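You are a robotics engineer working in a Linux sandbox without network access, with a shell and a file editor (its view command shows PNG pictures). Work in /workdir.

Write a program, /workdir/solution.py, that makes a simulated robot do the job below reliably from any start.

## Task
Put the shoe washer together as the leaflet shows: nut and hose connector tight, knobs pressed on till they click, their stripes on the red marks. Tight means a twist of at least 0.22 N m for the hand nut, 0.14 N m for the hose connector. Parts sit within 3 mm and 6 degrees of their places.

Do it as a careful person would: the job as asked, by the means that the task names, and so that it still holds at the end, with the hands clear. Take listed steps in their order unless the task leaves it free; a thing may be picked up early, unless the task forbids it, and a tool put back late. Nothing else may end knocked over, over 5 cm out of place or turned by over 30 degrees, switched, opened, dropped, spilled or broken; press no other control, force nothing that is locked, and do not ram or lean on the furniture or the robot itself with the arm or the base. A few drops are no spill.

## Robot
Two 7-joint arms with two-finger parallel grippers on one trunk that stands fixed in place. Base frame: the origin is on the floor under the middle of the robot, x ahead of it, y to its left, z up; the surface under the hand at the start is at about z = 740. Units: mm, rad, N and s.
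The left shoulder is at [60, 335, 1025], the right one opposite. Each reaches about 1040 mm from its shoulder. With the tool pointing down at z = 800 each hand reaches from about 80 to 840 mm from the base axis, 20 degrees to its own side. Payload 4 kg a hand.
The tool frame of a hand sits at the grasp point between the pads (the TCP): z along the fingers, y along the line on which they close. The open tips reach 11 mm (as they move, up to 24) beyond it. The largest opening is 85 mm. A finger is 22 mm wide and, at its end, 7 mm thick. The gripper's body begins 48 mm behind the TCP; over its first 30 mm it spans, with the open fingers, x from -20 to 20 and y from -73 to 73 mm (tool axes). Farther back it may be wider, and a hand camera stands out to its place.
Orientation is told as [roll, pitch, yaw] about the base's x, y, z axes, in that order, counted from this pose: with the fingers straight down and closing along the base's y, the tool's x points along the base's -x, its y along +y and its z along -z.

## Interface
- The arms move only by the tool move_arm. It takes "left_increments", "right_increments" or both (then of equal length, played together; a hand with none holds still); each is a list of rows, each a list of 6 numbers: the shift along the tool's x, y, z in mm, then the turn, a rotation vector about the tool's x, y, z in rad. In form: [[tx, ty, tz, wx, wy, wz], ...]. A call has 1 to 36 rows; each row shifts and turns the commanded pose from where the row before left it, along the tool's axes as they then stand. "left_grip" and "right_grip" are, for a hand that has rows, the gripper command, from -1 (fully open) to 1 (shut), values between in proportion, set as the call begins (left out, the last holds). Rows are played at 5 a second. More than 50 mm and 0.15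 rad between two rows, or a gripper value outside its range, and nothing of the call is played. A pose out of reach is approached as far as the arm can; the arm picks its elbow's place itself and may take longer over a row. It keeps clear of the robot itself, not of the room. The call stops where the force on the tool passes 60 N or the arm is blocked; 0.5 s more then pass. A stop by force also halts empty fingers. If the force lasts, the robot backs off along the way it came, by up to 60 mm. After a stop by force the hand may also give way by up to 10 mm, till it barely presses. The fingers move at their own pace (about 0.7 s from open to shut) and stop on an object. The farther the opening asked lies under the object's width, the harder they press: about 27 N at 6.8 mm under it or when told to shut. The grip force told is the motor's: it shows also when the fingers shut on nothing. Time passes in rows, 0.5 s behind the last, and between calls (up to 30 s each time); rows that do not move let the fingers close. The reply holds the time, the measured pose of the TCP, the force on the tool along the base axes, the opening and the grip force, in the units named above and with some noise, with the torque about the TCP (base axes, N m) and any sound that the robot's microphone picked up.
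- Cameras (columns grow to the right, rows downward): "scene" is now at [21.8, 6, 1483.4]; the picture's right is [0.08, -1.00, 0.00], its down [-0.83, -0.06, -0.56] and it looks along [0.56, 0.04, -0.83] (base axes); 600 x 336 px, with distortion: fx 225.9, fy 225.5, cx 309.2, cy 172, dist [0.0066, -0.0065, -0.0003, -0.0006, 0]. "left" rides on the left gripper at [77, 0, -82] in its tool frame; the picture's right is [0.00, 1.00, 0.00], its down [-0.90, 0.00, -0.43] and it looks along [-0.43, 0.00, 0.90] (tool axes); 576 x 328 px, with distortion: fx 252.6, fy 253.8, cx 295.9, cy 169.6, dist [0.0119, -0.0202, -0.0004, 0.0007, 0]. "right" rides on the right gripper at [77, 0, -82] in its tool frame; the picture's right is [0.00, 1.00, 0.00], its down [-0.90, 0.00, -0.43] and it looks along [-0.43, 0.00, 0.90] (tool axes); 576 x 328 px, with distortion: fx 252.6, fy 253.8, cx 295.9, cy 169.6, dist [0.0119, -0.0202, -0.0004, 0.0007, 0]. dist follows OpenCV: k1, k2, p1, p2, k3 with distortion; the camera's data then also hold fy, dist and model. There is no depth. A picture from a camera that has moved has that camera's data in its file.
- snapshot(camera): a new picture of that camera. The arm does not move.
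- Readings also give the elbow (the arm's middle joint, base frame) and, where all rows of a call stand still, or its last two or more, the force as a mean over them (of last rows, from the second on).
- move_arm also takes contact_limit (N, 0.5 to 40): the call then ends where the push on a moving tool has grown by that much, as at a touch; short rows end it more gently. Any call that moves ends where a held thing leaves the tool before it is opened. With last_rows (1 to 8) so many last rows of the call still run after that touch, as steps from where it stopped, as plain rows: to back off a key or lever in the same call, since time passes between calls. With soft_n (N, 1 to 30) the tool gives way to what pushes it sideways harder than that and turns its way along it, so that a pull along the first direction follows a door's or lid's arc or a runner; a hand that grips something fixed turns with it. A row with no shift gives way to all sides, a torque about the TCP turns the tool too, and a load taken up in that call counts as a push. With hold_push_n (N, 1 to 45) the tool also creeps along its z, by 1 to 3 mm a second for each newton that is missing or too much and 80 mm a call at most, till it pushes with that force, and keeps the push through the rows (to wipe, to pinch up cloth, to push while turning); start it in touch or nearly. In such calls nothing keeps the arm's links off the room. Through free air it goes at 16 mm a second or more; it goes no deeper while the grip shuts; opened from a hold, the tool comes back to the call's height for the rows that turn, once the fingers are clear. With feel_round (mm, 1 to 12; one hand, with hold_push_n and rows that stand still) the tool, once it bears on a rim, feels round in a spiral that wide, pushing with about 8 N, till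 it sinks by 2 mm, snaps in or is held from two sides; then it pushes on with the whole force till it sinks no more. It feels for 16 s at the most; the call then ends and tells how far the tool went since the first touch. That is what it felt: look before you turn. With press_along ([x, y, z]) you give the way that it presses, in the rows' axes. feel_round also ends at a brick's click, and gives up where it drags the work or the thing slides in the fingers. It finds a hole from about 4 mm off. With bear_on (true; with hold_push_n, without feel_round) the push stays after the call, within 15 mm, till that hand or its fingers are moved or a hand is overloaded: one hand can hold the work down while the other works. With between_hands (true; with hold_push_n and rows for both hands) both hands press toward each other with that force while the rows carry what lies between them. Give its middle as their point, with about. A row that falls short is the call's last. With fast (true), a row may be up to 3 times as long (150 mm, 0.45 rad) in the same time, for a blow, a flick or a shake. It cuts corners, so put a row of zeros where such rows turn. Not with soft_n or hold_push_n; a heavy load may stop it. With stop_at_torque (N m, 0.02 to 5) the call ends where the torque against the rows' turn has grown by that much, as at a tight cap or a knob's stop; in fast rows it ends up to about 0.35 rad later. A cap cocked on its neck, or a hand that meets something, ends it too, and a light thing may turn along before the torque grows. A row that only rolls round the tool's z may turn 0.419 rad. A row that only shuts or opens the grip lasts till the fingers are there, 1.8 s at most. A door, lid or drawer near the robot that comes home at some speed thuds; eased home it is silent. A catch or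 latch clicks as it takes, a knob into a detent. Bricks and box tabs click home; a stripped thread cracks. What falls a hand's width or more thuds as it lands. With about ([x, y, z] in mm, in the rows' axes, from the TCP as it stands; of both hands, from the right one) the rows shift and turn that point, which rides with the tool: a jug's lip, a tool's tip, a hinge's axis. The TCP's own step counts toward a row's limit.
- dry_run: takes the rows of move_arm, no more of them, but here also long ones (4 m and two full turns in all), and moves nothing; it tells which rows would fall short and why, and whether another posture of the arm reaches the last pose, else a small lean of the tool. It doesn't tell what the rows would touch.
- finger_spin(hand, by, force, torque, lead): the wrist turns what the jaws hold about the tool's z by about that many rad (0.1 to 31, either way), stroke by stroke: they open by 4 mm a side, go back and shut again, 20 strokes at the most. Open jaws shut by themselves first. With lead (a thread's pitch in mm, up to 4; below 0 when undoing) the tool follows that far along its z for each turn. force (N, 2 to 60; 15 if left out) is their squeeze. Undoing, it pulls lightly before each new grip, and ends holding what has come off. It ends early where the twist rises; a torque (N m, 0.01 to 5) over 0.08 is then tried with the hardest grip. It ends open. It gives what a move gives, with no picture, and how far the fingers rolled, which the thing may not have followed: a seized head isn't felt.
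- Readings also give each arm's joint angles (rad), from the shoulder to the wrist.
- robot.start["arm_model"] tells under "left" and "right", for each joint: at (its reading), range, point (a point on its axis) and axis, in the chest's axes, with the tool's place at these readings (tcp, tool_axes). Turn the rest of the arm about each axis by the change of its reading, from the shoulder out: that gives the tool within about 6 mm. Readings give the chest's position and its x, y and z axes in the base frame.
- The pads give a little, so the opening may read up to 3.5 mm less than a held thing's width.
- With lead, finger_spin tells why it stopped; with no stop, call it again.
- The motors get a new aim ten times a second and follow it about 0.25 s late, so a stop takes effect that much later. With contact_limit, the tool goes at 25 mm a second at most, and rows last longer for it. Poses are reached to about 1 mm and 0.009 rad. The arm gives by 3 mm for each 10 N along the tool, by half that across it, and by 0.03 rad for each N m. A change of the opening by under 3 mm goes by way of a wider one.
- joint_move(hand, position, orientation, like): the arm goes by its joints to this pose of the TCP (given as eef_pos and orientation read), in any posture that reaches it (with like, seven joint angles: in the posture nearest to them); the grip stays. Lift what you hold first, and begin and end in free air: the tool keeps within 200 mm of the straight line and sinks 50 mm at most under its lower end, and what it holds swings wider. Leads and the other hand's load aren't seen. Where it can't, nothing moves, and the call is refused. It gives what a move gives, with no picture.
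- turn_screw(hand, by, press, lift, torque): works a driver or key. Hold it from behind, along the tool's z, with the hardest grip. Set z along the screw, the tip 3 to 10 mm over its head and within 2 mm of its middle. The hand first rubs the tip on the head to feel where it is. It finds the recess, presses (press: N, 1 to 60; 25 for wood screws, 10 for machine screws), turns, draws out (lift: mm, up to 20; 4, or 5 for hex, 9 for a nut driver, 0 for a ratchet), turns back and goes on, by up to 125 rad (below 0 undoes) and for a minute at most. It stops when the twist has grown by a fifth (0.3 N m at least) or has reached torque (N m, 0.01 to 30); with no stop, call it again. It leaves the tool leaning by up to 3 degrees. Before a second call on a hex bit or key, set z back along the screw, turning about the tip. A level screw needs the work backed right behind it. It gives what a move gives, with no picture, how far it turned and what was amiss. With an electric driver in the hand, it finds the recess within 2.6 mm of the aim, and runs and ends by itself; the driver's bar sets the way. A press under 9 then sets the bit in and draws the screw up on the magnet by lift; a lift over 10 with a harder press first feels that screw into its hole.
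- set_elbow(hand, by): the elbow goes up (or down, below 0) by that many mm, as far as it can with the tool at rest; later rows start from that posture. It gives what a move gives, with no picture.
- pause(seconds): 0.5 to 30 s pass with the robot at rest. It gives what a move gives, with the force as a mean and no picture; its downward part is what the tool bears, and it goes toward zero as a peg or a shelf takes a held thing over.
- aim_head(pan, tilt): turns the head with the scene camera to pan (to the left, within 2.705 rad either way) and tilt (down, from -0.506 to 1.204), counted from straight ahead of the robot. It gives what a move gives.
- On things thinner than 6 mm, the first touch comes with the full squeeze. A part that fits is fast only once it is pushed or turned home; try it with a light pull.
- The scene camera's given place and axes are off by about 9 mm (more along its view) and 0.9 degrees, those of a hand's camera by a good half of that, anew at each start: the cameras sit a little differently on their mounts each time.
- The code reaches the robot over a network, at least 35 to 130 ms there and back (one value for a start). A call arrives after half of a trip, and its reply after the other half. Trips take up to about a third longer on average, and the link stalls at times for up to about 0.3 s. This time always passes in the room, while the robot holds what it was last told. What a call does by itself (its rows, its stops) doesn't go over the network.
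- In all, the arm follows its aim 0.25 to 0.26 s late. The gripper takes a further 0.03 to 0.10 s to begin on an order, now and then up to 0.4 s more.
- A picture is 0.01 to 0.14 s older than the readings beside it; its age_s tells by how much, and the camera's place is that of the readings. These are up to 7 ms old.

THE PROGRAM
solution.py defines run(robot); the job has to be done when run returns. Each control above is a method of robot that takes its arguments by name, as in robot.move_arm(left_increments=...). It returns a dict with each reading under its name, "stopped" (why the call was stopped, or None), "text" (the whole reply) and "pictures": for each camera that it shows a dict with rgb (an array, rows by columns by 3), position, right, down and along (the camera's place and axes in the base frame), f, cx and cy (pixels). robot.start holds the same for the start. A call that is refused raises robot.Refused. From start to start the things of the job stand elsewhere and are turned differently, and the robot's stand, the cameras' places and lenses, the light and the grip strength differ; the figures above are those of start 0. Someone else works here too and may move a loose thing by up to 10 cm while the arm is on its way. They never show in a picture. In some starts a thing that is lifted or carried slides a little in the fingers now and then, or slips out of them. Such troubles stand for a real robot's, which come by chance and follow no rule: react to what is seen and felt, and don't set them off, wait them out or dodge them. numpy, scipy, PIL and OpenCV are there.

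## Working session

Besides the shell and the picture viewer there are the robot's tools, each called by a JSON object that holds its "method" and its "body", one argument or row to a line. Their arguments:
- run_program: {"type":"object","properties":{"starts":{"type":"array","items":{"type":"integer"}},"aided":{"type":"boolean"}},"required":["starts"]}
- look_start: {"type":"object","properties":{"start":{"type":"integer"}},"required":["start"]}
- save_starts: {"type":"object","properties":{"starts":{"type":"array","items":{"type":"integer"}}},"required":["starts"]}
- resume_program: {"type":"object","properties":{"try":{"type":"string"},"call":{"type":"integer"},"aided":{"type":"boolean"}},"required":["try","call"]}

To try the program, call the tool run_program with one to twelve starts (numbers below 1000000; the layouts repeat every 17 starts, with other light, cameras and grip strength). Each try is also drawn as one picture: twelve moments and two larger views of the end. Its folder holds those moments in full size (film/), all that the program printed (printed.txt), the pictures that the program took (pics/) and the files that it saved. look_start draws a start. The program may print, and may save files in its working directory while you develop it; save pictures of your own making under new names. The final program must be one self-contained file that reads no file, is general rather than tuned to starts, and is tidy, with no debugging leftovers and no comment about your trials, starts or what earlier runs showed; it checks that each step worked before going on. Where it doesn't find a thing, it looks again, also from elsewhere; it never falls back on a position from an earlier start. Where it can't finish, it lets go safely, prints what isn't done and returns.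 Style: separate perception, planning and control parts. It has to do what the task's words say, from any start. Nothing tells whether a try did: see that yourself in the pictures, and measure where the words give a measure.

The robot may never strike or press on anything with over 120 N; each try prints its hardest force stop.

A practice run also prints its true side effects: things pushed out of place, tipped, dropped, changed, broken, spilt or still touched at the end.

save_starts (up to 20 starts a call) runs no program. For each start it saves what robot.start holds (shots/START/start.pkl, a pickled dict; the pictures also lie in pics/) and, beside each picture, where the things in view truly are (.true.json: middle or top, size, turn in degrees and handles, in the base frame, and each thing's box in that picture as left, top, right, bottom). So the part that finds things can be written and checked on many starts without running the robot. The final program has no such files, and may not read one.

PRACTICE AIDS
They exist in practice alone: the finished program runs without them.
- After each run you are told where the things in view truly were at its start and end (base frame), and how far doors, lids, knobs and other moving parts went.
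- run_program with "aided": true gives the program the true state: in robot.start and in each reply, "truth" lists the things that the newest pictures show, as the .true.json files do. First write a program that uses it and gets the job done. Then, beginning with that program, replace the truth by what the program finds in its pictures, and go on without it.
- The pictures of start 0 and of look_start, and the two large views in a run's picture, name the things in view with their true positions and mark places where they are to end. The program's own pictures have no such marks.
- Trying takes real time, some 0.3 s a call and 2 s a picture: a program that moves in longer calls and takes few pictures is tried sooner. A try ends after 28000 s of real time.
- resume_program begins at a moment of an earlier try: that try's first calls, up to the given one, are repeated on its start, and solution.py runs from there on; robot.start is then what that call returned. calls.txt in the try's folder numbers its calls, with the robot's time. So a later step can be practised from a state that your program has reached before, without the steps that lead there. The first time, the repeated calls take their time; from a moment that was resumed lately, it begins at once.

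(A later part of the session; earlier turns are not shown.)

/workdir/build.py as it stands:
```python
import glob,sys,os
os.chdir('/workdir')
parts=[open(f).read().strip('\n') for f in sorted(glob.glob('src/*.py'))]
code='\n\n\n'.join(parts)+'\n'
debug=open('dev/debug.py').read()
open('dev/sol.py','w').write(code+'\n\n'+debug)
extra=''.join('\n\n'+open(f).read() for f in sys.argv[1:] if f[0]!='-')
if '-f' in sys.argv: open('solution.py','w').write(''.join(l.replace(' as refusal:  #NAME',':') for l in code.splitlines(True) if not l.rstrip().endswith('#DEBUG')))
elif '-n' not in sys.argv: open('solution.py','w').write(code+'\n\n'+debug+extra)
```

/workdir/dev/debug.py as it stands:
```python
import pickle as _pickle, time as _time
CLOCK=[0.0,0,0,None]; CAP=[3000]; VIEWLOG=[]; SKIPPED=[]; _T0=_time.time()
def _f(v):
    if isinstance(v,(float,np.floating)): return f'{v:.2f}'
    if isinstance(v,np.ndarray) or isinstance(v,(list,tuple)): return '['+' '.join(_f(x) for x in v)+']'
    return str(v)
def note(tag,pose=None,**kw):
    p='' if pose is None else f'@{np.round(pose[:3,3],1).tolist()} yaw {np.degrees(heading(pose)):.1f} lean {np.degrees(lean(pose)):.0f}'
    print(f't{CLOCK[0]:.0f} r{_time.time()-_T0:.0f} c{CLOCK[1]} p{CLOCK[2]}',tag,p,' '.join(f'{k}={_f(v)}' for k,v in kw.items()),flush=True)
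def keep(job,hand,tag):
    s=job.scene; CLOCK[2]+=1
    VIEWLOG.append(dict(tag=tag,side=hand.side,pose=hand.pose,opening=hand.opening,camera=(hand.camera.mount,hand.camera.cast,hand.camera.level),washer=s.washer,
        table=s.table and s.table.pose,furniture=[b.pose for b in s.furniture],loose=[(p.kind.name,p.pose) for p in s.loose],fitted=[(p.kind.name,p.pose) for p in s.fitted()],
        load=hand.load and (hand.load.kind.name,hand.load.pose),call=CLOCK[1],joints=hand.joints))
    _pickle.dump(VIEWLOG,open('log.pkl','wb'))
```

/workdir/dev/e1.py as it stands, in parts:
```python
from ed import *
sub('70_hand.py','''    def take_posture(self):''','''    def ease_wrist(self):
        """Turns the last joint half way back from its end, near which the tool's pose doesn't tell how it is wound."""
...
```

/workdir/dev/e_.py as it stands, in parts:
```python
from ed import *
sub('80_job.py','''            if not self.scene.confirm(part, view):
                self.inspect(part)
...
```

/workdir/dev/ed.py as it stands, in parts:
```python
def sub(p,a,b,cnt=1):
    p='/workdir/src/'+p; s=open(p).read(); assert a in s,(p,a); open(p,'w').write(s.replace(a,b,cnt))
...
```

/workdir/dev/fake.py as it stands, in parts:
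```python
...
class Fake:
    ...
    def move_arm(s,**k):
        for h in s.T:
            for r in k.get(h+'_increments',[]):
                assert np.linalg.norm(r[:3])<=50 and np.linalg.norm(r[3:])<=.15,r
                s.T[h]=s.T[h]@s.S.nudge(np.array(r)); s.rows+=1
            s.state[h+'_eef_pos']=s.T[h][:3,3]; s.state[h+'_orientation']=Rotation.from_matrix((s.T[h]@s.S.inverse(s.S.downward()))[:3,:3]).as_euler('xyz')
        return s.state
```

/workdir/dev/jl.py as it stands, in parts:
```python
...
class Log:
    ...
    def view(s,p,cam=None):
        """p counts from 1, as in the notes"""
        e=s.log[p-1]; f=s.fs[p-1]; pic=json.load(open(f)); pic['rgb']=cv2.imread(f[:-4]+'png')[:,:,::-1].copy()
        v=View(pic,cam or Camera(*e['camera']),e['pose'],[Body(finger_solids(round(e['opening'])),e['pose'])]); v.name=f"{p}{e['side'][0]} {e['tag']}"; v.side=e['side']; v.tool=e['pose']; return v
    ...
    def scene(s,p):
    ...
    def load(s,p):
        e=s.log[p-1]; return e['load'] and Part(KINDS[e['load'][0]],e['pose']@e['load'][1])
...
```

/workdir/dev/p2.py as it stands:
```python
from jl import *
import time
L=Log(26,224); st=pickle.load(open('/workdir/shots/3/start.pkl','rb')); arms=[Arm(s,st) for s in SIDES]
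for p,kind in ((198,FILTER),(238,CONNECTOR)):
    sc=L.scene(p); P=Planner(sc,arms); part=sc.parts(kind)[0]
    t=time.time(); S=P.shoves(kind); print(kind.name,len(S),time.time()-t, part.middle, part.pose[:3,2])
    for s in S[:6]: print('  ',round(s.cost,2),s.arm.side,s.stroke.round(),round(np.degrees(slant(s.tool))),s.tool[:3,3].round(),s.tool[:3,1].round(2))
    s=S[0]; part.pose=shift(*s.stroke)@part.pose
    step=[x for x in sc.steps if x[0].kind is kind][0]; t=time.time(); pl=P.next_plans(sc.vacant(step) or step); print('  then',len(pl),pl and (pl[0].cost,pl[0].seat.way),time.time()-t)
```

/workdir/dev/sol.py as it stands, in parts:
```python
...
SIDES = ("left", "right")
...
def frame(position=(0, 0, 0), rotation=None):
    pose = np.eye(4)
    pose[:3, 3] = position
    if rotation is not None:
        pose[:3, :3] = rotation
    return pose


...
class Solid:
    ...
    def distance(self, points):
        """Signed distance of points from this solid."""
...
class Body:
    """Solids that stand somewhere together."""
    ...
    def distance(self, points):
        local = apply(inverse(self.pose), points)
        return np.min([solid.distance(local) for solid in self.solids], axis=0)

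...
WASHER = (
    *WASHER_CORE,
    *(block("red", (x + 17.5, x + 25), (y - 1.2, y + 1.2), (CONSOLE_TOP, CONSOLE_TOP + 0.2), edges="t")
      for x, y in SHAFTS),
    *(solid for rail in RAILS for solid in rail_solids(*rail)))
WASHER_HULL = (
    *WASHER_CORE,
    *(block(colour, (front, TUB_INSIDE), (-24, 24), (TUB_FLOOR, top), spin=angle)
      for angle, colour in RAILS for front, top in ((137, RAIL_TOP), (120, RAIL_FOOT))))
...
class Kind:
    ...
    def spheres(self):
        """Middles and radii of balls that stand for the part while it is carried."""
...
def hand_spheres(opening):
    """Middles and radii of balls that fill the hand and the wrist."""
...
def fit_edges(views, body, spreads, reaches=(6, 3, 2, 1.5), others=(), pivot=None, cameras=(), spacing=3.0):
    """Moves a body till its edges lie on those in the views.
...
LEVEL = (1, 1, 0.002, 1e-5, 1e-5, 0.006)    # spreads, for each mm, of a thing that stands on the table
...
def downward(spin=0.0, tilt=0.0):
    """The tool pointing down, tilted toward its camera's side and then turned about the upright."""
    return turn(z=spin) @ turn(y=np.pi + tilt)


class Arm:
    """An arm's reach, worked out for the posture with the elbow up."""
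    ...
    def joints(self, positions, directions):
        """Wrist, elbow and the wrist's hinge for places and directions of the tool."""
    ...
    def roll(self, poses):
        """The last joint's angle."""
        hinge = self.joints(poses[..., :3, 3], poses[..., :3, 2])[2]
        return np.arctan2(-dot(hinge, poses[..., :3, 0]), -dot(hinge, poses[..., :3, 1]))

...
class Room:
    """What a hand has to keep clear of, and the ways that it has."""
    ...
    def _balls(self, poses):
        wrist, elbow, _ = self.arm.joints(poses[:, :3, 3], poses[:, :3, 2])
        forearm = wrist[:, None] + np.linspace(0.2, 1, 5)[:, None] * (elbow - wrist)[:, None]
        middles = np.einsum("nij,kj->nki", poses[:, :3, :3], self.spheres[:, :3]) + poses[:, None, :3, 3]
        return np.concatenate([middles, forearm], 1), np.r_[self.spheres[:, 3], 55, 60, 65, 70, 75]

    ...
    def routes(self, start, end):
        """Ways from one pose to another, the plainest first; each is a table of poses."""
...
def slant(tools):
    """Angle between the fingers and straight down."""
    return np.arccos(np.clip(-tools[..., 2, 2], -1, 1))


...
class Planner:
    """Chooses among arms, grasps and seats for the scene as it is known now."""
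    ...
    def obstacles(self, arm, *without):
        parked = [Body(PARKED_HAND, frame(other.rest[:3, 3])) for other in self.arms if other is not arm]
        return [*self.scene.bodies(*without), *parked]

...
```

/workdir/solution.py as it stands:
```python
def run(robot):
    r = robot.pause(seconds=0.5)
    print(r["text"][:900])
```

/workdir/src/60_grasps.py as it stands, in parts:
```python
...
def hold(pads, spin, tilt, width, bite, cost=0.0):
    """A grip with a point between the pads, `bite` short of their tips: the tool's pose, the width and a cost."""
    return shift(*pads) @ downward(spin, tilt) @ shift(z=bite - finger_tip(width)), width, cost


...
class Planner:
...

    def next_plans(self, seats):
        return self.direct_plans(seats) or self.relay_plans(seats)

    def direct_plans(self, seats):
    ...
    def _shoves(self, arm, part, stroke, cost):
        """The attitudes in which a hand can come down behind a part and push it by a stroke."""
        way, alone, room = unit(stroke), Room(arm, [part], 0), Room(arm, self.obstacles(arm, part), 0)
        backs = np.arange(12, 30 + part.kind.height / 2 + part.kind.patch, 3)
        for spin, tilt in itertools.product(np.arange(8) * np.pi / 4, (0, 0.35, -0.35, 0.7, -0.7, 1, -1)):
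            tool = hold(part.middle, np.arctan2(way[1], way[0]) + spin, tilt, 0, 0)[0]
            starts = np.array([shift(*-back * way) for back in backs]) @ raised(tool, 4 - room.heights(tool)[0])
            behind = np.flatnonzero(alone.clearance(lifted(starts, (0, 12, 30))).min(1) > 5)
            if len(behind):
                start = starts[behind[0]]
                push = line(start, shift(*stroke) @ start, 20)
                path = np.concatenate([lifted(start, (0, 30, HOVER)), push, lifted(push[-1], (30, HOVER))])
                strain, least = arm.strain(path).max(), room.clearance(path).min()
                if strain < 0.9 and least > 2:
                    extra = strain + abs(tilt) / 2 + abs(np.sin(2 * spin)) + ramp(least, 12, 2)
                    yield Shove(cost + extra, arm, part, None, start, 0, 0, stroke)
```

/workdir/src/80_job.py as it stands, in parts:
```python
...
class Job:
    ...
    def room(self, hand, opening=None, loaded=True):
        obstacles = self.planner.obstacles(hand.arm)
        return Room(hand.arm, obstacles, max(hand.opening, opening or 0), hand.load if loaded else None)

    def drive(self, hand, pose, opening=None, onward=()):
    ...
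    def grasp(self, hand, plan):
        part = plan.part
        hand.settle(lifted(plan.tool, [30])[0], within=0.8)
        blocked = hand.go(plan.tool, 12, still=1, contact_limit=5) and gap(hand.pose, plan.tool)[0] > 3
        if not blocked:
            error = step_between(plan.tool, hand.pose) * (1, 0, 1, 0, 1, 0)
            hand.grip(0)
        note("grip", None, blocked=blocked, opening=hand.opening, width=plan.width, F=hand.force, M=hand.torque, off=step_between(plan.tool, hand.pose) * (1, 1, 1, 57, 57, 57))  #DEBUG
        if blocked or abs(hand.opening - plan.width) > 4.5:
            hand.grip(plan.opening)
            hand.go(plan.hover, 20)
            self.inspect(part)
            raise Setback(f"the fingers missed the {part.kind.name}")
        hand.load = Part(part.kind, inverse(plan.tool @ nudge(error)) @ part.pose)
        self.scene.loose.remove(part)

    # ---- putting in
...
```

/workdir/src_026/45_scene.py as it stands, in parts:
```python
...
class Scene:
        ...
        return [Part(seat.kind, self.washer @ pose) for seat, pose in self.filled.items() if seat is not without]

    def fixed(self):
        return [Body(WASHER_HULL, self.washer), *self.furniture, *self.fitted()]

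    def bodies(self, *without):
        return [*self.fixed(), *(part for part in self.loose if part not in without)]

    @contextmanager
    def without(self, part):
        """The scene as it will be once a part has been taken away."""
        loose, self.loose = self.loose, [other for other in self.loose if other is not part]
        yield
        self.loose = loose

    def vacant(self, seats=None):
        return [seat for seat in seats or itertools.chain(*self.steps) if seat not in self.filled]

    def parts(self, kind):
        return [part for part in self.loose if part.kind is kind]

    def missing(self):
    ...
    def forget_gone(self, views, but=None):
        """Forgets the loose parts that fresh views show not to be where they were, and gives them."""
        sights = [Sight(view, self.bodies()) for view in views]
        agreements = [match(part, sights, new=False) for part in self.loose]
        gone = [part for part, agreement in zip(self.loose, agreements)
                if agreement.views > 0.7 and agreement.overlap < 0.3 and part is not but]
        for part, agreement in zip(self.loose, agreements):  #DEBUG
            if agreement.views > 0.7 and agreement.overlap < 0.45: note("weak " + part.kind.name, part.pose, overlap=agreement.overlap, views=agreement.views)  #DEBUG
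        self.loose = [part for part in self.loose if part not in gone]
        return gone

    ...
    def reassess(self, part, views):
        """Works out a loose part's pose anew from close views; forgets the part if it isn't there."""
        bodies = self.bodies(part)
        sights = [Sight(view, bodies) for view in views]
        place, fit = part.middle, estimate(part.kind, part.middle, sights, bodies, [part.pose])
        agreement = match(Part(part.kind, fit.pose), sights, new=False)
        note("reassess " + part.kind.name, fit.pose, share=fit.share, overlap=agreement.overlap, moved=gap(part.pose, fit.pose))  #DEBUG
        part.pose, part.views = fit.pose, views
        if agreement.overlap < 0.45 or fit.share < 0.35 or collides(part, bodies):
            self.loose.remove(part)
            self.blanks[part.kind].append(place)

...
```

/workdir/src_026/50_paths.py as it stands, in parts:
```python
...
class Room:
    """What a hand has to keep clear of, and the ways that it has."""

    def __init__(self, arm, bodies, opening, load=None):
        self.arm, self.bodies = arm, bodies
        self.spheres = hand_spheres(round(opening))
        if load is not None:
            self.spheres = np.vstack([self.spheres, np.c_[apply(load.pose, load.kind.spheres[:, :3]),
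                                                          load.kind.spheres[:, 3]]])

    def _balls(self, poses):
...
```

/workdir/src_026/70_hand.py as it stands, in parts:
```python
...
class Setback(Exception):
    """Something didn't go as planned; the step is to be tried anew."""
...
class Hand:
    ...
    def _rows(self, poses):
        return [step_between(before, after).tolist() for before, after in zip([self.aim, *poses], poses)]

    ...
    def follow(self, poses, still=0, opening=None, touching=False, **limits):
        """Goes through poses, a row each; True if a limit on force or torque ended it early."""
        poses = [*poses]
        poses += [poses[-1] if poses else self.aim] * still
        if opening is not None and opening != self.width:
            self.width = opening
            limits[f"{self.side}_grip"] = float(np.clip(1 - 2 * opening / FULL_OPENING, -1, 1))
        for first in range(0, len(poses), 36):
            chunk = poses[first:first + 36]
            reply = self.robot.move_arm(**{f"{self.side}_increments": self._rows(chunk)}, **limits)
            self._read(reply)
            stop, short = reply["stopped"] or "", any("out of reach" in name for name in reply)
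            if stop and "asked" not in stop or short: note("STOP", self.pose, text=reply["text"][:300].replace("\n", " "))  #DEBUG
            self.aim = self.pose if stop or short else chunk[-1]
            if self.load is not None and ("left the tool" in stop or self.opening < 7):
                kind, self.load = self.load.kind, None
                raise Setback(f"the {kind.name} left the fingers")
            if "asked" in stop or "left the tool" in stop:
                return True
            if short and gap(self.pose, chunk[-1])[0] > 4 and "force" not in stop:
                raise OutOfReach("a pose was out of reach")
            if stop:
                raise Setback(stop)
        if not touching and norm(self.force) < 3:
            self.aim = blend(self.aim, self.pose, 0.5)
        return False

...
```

```bash
cd /workdir; cp src_026/../solution.py /tmp/trivial.py; python3 build.py -f; cd dev; export OMP_NUM_THREADS=1 OPENBLAS_NUM_THREADS=1; cat > p4.py <<'E'
from jl import *
L=Log(27,1); st=pickle.load(open('/workdir/shots/1/start.pkl','rb')); arms=[Arm(s,st) for s in SIDES]
sc=L.scene(33); P=Planner(sc,arms); W=Body(WASHER_HULL,sc.washer)
hover=frame((292,-114.4,858.3),Rotation.from_euler('xyz',[0,-0.7,0.82]).as_matrix())@downward()
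for arm,a,b in ((arms[1],L.log[32]['pose'],arms[1].rest),(arms[0],arms[0].rest,hover)):
    R=Room(arm,P.obstacles(arm),0); way=next(R.routes(a,b)); print(arm.side,len(way))
    m,rad=R._balls(way); d=W.distance(m)-rad
    for i in range(0,len(way),2):
        k=d[i].argmin(); w,e,h=arm.joints(way[i,:3,3],way[i,:3,2])
        print(i,way[i,:3,3].round(),'d',d[i].min().round(),'ball',R.spheres[k].round() if k<len(R.spheres) else 'fore','at',m[i,k].round(),'roll',arm.roll(way[i]).round(2),'elbow',e.round(),'slant',np.degrees(slant(way[i])).round())
E
python3 p4.py; grep -n "" /workdir/runs/027_start1/printed.txt | sed -n '/t340/,/t380/p' | cut -c1-250; ls /workdir/runs/029_start1 /workdir/runs/029_start1/film
```

```text
right 34
0 [ 318. -108.  967.] d -5.0 ball [-4.  6. -7.  6.] at [ 327. -105.  971.] roll -2.06 elbow [ 172. -259. 1423.] slant 15.0
2 [ 319. -117.  970.] d 2.0 ball [-4.  6. -7.  6.] at [ 328. -115.  974.] roll -2.04 elbow [ 168. -265. 1425.] slant 15.0
4 [ 322. -136.  975.] d 10.0 ball [  0.  18. -25.  14.] at [ 338. -122.  997.] roll -1.99 elbow [ 159. -276. 1429.] slant 14.0
6 [ 325. -161.  983.] d 28.0 ball [  0.  18. -25.  14.] at [ 342. -149. 1005.] roll -1.93 elbow [ 145. -290. 1434.] slant 12.0
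8 [ 328. -193.  993.] d 55.0 ball [  0.  18. -25.  14.] at [ 347. -182. 1015.] roll -1.85 elbow [ 128. -305. 1439.] slant 11.0
10 [ 333. -229. 1004.] d 90.0 ball [  0.  18. -25.  14.] at [ 352. -221. 1026.] roll -1.76 elbow [ 109. -318. 1442.] slant 9.0
12 [ 338. -269. 1016.] d 130.0 ball [ 4.  6. 13.  6.] at [ 341. -263. 1003.] roll -1.66 elbow [  89. -329. 1444.] slant 7.0
14 [ 343. -312. 1030.] d 161.0 ball [ 80.   0. -98.  24.] at [ 346. -232. 1128.] roll -1.55 elbow [  71. -334. 1445.] slant 4.0
16 [ 348. -356. 1043.] d 194.0 ball [ 80.   0. -98.  24.] at [ 367. -278. 1141.] roll -1.45 elbow [  59. -335. 1446.] slant 2.0
18 [ 353. -399. 1056.] d 236.0 ball [ 80.   0. -98.  24.] at [ 387. -328. 1155.] roll -1.34 elbow [  54. -334. 1446.] slant 0.0
20 [ 358. -442. 1070.] d 284.0 ball [ 80.   0. -98.  24.] at [ 405. -381. 1170.] roll -1.23 elbow [  56. -334. 1446.] slant 3.0
22 [ 363. -482. 1082.] d 335.0 ball [ 80.   0. -98.  24.] at [ 419. -435. 1185.] roll -1.13 elbow [  63. -338. 1446.] slant 5.0
24 [ 367. -519. 1093.] d 370.0 ball [  0. -57. -76.  14.] at [ 335. -467. 1166.] roll -1.04 elbow [  72. -345. 1445.] slant 7.0
26 [ 371. -550. 1103.] d 397.0 ball [  0. -57. -76.  14.] at [ 345. -495. 1176.] roll -0.96 elbow [  82. -354. 1444.] slant 9.0
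28 [ 374. -576. 1111.] d 421.0 ball [  0. -57. -76.  14.] at [ 353. -519. 1184.] roll -0.9 elbow [  90. -364. 1443.] slant 10.0
30 [ 376. -594. 1116.] d 438.0 ball [  0. -57. -76.  14.] at [ 359. -537. 1191.] roll -0.85 elbow [  96. -373. 1442.] slant 11.0
32 [ 378. -604. 1119.] d 448.0 ball [  0. -57. -76.  14.] at [ 362. -547. 1194.] roll -0.83 elbow [  99. -378. 1441.] slant 11.0
left 68
0 [ 380.  605. 1120.] d 429.0 ball [  0.  57. -76.  14.] at [ 365.  548. 1194.] roll 0.83 elbow [ 102.  378. 1441.] slant 11.0
2 [ 380.  600. 1119.] d 424.0 ball [  0.  57. -76.  14.] at [ 364.  542. 1193.] roll 0.83 elbow [  98.  374. 1442.] slant 12.0
4 [ 379.  590. 1118.] d 415.0 ball [  0.  57. -76.  14.] at [ 362.  532. 1191.] roll 0.83 elbow [  92.  367. 1443.] slant 12.0
6 [ 378.  575. 1116.] d 401.0 ball [  0.  57. -76.  14.] at [ 359.  517. 1188.] roll 0.83 elbow [  83.  357. 1444.] slant 12.0
8 [ 377.  557. 1113.] d 383.0 ball [  0.  57. -76.  14.] at [ 354.  498. 1184.] roll 0.84 elbow [  72.  345. 1445.] slant 13.0
10 [ 375.  535. 1110.] d 363.0 ball [  0.  57. -76.  14.] at [ 349.  475. 1179.] roll 0.85 elbow [  57.  333. 1446.] slant 13.0
12 [ 373.  509. 1107.] d 340.0 ball [  0.  57. -76.  14.] at [ 341.  450. 1174.] roll 0.85 elbow [  39.  321. 1445.] slant 14.0
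14 [ 371.  481. 1103.] d 315.0 ball [  0.  57. -76.  14.] at [ 333.  422. 1167.] roll 0.86 elbow [  19.  314. 1443.] slant 15.0
16 [ 368.  449. 1099.] d 291.0 ball [  0.  44. -59.  14.] at [ 333.  406. 1146.] roll 0.87 elbow [  -3.  312. 1440.] slant 16.0
18 [ 366.  416. 1094.] d 263.0 ball [ 4.  6. 13.  6.] at [ 369.  410. 1080.] roll 0.88 elbow [ -21.  319. 1437.] slant 17.0
20 [ 363.  381. 1089.] d 230.0 ball [ 8.  4. 21.  4.] at [ 371.  376. 1069.] roll 0.89 elbow [ -33.  335. 1435.] slant 18.0
22 [ 360.  344. 1084.] d 196.0 ball [ 8.  4. 21.  4.] at [ 366.  339. 1063.] roll 0.9 elbow [ -32.  354. 1435.] slant 20.0
24 [ 357.  306. 1079.] d 162.0 ball [ 8.  4. 21.  4.] at [ 362.  302. 1057.] roll 0.91 elbow [ -18.  370. 1437.] slant 21.0
26 [ 354.  267. 1074.] d 129.0 ball [ 8. -4. 21.  4.] at [ 364.  264. 1054.] roll 0.92 elbow [   6.  373. 1440.] slant 22.0
28 [ 351.  228. 1068.] d 98.0 ball [ 8. -4. 21.  4.] at [ 360.  225. 1048.] roll 0.93 elbow [  33.  362. 1444.] slant 24.0
30 [ 348.  188. 1063.] d 73.0 ball [ 8. -4. 21.  4.] at [ 356.  186. 1042.] roll 0.94 elbow [  58.  339. 1446.] slant 26.0
32 [ 345.  149. 1058.] d 58.0 ball [ 8.  4. 21.  4.] at [ 346.  151. 1035.] roll 0.95 elbow [  78.  308. 1444.] slant 27.0
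34 [ 342.  111. 1052.] d 55.0 ball [ 8.  4. 21.  4.] at [ 343.  114. 1030.] roll 0.96 elbow [  93.  273. 1440.] slant 29.0
36 [ 339.   73. 1047.] d 60.0 ball [ 8.  4. 21.  4.] at [ 341.   77. 1025.] roll 0.97 elbow [ 104.  236. 1431.] slant 30.0
38 [ 337.   37. 1042.] d 66.0 ball [ 8.  4. 21.  4.] at [ 338.   42. 1021.] roll 0.98 elbow [ 112.  200. 1420.] slant 32.0
40 [ 334.    3. 1038.] d 64.0 ball [ 8.  4. 21.  4.] at [ 335.    8. 1016.] roll 0.99 elbow [ 117.  166. 1406.] slant 33.0
42 [ 331.  -30. 1033.] d 56.0 ball [ 8.  4. 21.  4.] at [ 333.  -23. 1012.] roll 1.0 elbow [ 121.  133. 1389.] slant 35.0
44 [ 329.  -60. 1029.] d 42.0 ball [ 8.  4. 21.  4.] at [ 331.  -53. 1008.] roll 1.01 elbow [ 123.  104. 1370.] slant 36.0
46 [ 327.  -87. 1026.] d 30.0 ball [ 8. -4. 21.  4.] at [ 334.  -84. 1004.] roll 1.02 elbow [ 124.   77. 1351.] slant 37.0
48 [ 325. -111. 1022.] d 24.0 ball [ 8. -4. 21.  4.] at [ 332. -108. 1001.] roll 1.03 elbow [ 125.   53. 1330.] slant 38.0
50 [ 324. -131. 1020.] d 26.0 ball [ 8.  4. 21.  4.] at [ 326. -123.  999.] roll 1.03 elbow [ 125.   33. 1310.] slant 39.0
52 [ 322. -147. 1017.] d 33.0 ball [ 0.  4. 21.  4.] at [ 329. -135. 1001.] roll 1.04 elbow [ 125.   17. 1291.] slant 39.0
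54 [ 321. -160. 1016.] d 39.0 ball [-8.  4. 21.  4.] at [ 332. -143. 1004.] roll 1.04 elbow [ 126.    4. 1276.] slant 40.0
56 [ 321. -167. 1015.] d 43.0 ball [-8.  4. 21.  4.] at [ 331. -151. 1003.] roll 1.04 elbow [ 126.   -4. 1265.] slant 40.0
58 [ 321. -170. 1014.] d 44.0 ball [-8.  4. 21.  4.] at [ 331. -153. 1003.] roll 1.04 elbow [ 126.   -7. 1260.] slant 40.0
60 [ 317. -163.  995.] d 32.0 ball [-8.  4. 21.  4.] at [ 328. -146.  983.] roll 0.99 elbow [ 124.   -2. 1268.] slant 40.0
62 [ 309. -147.  949.] d 22.0 ball [-8.  4. 21.  4.] at [ 319. -130.  938.] roll 0.89 elbow [ 120.    4. 1277.] slant 40.0
64 [ 299. -129.  899.] d 15.0 ball [-8. -4. 21.  4.] at [ 315. -117.  888.] roll 0.79 elbow [ 117.    3. 1276.] slant 40.0
66 [ 293. -116.  864.] d 11.0 ball [-8. -4. 21.  4.] at [ 309. -105.  852.] roll 0.73 elbow [ 115.   -1. 1271.] slant 40.0
38:t340 r278 c151 p33 reassess knob @[326.8, -125.6, 740.0] yaw -146.9 lean 0 share=0.77 overlap=0.84 moved=[0.51 0.02]
39:t370 r305 c156 p33 shove knob @[292.0, -114.4, 768.3] yaw -133.3 lean 140 side=left cost=-0.00 stroke=[54.58 -51.44 0.00] slant=40.11
40:t380 r313 c161 p33 shoved @[346.0, -166.9, 767.6] yaw -133.2 lean 140 F=[0.10 0.30 -1.10]
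/workdir/runs/029_start1:
calls.txt
film
film.png
printed.txt
solution.py

/workdir/runs/029_start1/film:
00_0s.png
01_28s.png
02_46s.png
03_63s.png
04_92s.png
05_116s.png
06_155s.png
07_189s.png
08_225s.png
09_266s.png
10_328s.png
11_371s.png
```

```bash
cd /workdir/dev; export OMP_NUM_THREADS=1 OPENBLAS_NUM_THREADS=1; python3 - <<'E'
from jl import *
L=Log(27,1); W0=L.log[25]['washer']; W1=L.log[-1]['washer']
for p in (29,33):
    print(p,[round(fit_edges([L.view(p)],Body(WASHER,W),np.multiply(LEVEL,1),(2,1.5)).share,2) for W in (W0,W1)])
from ed import *
sub('50_paths.py','''    """What a hand has to keep clear of, and the ways that it has."""
''','''    """What a hand has to keep clear of, at one opening or at several, and the ways that it has."""
''')
sub('50_paths.py','''        self.spheres = hand_spheres(round(opening))
''','''        self.spheres = np.unique(np.vstack([hand_spheres(round(width)) for width in np.ravel(opening)]), axis=0)
''')
sub('80_job.py','''        obstacles = self.planner.obstacles(hand.arm)
        return Room(hand.arm, obstacles, max(hand.opening, opening or 0), hand.load if loaded else None)
''','''        """The room for a hand as it is, and also at another opening."""
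        openings = (hand.opening, hand.opening if opening is None else opening)
        return Room(hand.arm, self.planner.obstacles(hand.arm), openings, hand.load if loaded else None)
''')
sub('60_grasps.py','''            tool = hold(part.middle, np.arctan2(way[1], way[0]) + spin, tilt, 0, 0)[0]
''','''            tool = hold(part.middle, np.arctan2(way[1], way[0]) + spin, tilt, 0, 12)[0]
''')
E
cd ..; python3 build.py -n; cd dev; python3 p2.py; sed -n '/def shoves/,$p' ../src/60_grasps.py
```

```text
29 [0.81, 0.25]
33 [0.2, 0.85]
lint filter 36 15.839677572250366 [571.3  417.09 751.53] [ 1.   -0.03  0.  ]
   -0.53 left [195.  -6.   0.] 0 [466. 420. 768.] [ 1.   -0.03  0.  ]
   -0.53 left [195.  -6.   0.] 0 [466. 420. 768.] [-1.    0.03  0.  ]
   -0.26 left [195.  -6.   0.] 40 [467. 428. 768.] [ 1.   -0.03  0.  ]
   -0.23 left [195.  -6.   0.] 20 [466. 425. 770.] [ 1.   -0.03  0.  ]
   -0.19 left [195.  -6.   0.] 20 [466. 425. 770.] [-1.    0.03  0.  ]
   -0.0 left [165.  -5.   0.] 0 [466. 420. 768.] [-1.    0.03  0.  ]
  then 48 (np.float64(1.306053835854819), 'rest') 3.0298707485198975
hose connector 25 17.968363761901855 [ 591.57 -224.    750.9 ] [ 0.95 -0.1  -0.31]
   -0.83 right [-158.  -46.    0.] 40 [ 628. -222.  768.] [-0.96 -0.28  0.  ]
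   -0.68 right [-158.  -46.    0.] 57 [ 612. -229.  782.] [-0.96 -0.28  0.  ]
   -0.26 right [-130.  -38.    0.] 40 [ 628. -222.  768.] [-0.96 -0.28  0.  ]
   -0.21 right [-158.  -46.    0.] 40 [ 628. -222.  768.] [0.96 0.28 0.  ]
   -0.12 right [-130.  -38.    0.] 57 [ 612. -229.  782.] [-0.96 -0.28  0.  ]
   0.1 right [-158.  -46.    0.] 40 [ 622. -221.  768.] [-0.88  0.48  0.  ]
  then 25 (np.float64(1.6841824475438572), 'rest') 5.11514139175415
    def shoves(self, kind):
        """Ways to push a part that lies boxed in on the table to where it has more room, the best first."""
        lying = [part for part in self.scene.parts(kind)
                 if part.above_table < 4 and not (kind.is_long and lean(part.pose) < 0.7)]
        found = [shove for part in lying for cost, stroke in self._strokes(part) for arm in self.arms
                 for shove in self._shoves(arm, part, stroke, cost)]
        return sorted(found, key=lambda shove: shove.cost)

    def _strokes(self, part):
        """The shifts by which a part can slide to where it has more room, each with a cost."""
        lengths, spot = np.arange(0, 200, 15), np.r_[part.middle[:2], TABLE_HEIGHT]
        for angle in np.arctan2(part.pose[1, 2], part.pose[0, 2]) + np.arange(16) * np.pi / 8:
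            strokes = lengths[:, None] * apply(turn(z=angle), (1, 0, 0))
            skin = apply(part.pose, Skin(part.solids).points) + strokes[:, None]
            apart = np.min([body.distance(skin) for body in self.scene.bodies(part)], axis=(0, 2))
            free = apart >= min(apart[0], 0) - 0.1 * lengths     # it may graze what it lies against
            free &= self.scene.table.distance(spot + strokes + 90 * unit(strokes)) < 1
            room = self._room_over(spot + strokes, part).clip(max=90)
            costs = np.where(np.cumprod(free) * (room - room[0]) > 10, lengths / 150 - room / 25, np.inf)
            yield from ((costs[at], strokes[at]) for at in np.argsort(costs)[:5:2] if np.isfinite(costs[at]))

    def _shoves(self, arm, part, stroke, cost):
        """The attitudes in which a hand can come down behind a part and push it by a stroke."""
        way, alone, room = unit(stroke), Room(arm, [part], 0), Room(arm, self.obstacles(arm, part), 0)
        backs = np.arange(12, 30 + part.kind.height / 2 + part.kind.patch, 3)
        for spin, tilt in itertools.product(np.arange(8) * np.pi / 4, (0, 0.35, -0.35, 0.7, -0.7, 1, -1)):
            tool = hold(part.middle, np.arctan2(way[1], way[0]) + spin, tilt, 0, 12)[0]
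            starts = np.array([shift(*-back * way) for back in backs]) @ raised(tool, 4 - room.heights(tool)[0])
            behind = np.flatnonzero(alone.clearance(lifted(starts, (0, 12, 30))).min(1) > 5)
            if len(behind):
                start = starts[behind[0]]
                push = line(start, shift(*stroke) @ start, 20)
                path = np.concatenate([lifted(start, (0, 30, HOVER)), push, lifted(push[-1], (30, HOVER))])
                strain, least = arm.strain(path).max(), room.clearance(path).min()
                if strain < 0.9 and least > 2:
                    extra = strain + abs(tilt) / 2 + abs(np.sin(2 * spin)) + ramp(least, 12, 2)
                    yield Shove(cost + extra, arm, part, None, start, 0, 0, stroke)
```

```bash
cd /workdir/dev; export OMP_NUM_THREADS=1 OPENBLAS_NUM_THREADS=1; python3 - <<'E'
from ed import *
sub('45_scene.py','''    @contextmanager
    def without(self, part):
        """The scene as it will be once a part has been taken away."""
        loose, self.loose = self.loose, [other for other in self.loose if other is not part]
        yield
''','''    def forget(self, *parts):
        self.loose = [part for part in self.loose if part not in parts]

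    @contextmanager
    def without(self, part):
        """The scene as it will be once a part has been taken away."""
        loose = self.loose
        self.forget(part)
        yield
''')
sub('45_scene.py','''        self.loose = [part for part in self.loose if part not in gone]
''','''        self.forget(*gone)
''')
sub('45_scene.py','''            self.loose.remove(part)
''','''            self.forget(part)
''')
sub('80_job.py','''        self.scene.loose.remove(part)
''','''        self.scene.forget(part)
''')
sub('70_hand.py','''            reply = self.robot.move_arm(**{f"{self.side}_increments": self._rows(chunk)}, **limits)
''','''            try:
                reply = self.robot.move_arm(**{f"{self.side}_increments": self._rows(chunk)}, **limits)
            except self.robot.Refused as refusal:
                raise Setback(f"a move was refused ({refusal})") from refusal
''')
sub('60_grasps.py','''    def next_plans(self, seats):
''','''    def next_plans(self, seats):
        """Plans that take a part straight to one of the seats or, failing those, elsewhere first."""
''')
E
cd ..; grep -n "loose" src/*.py | grep -v DEBUG | cut -c1-150; python3 build.py -f; python3 -m py_compile solution.py && awk 'length>120' solution.py | wc -l; grep -n -E "DEBUG|note\(|keep\(|CLOCK|pickle|SKIP|open\(" solution.py; python3 -m pyflakes solution.py 2>&1 | head; wc -l solution.py; cp -r src src_030; cd dev; python3 p2.py | grep -v "^   "
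```

```text
src/45_scene.py:10:    """The washer, the furniture, the loose parts and those that are in their seats."""
src/45_scene.py:14:        self.table, self.loose = None, []
src/45_scene.py:27:        return [*self.fixed(), *(part for part in self.loose if part not in without)]
src/45_scene.py:30:        self.loose = [part for part in self.loose if part not in parts]
src/45_scene.py:35:        loose = self.loose
src/45_scene.py:38:        self.loose = loose
src/45_scene.py:44:        return [part for part in self.loose if part.kind is kind]
src/45_scene.py:68:        """Forgets the loose parts that fresh views show not to be where they were, and gives them."""
src/45_scene.py:70:        agreements = [match(part, sights, new=False) for part in self.loose]
src/45_scene.py:71:        gone = [part for part, agreement in zip(self.loose, agreements)
src/45_scene.py:83:            self.loose += find(kind, sights, self.table, bodies, count, self.blanks[kind])
src/45_scene.py:87:        """Works out a loose part's pose anew from close views; forgets the part if it isn't there."""
src/45_scene.py:99:        """Corrects a loose part's pose, if a fresh view shows it about where it was."""
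src/80_job.py:129:        self.scene.plain = [part for part in self.scene.loose if self.scene.stands_free(part)]
src/80_job.py:160:        if part in self.scene.loose and part.kind.tumbles and not part.is_upright:
src/80_job.py:164:        if part not in self.scene.loose:
src/80_job.py:301:            self.scene.loose.append(Part(seat.kind, site.home))
src/80_job.py:305:            self.scene.loose.append(Part(seat.kind, raised(site.home, seat.travel / 2)))
0
python3.13: No module named pyflakes
2778 solution.py
lint filter 36 16.1542866230011 [571.3  417.09 751.53] [ 1.   -0.03  0.  ]
  then 48 (np.float64(1.306053835854819), 'rest') 2.871826171875
hose connector 25 19.018358945846558 [ 591.57 -224.    750.9 ] [ 0.95 -0.1  -0.31]
  then 25 (np.float64(1.6841824475438572), 'rest') 4.515282392501831
```

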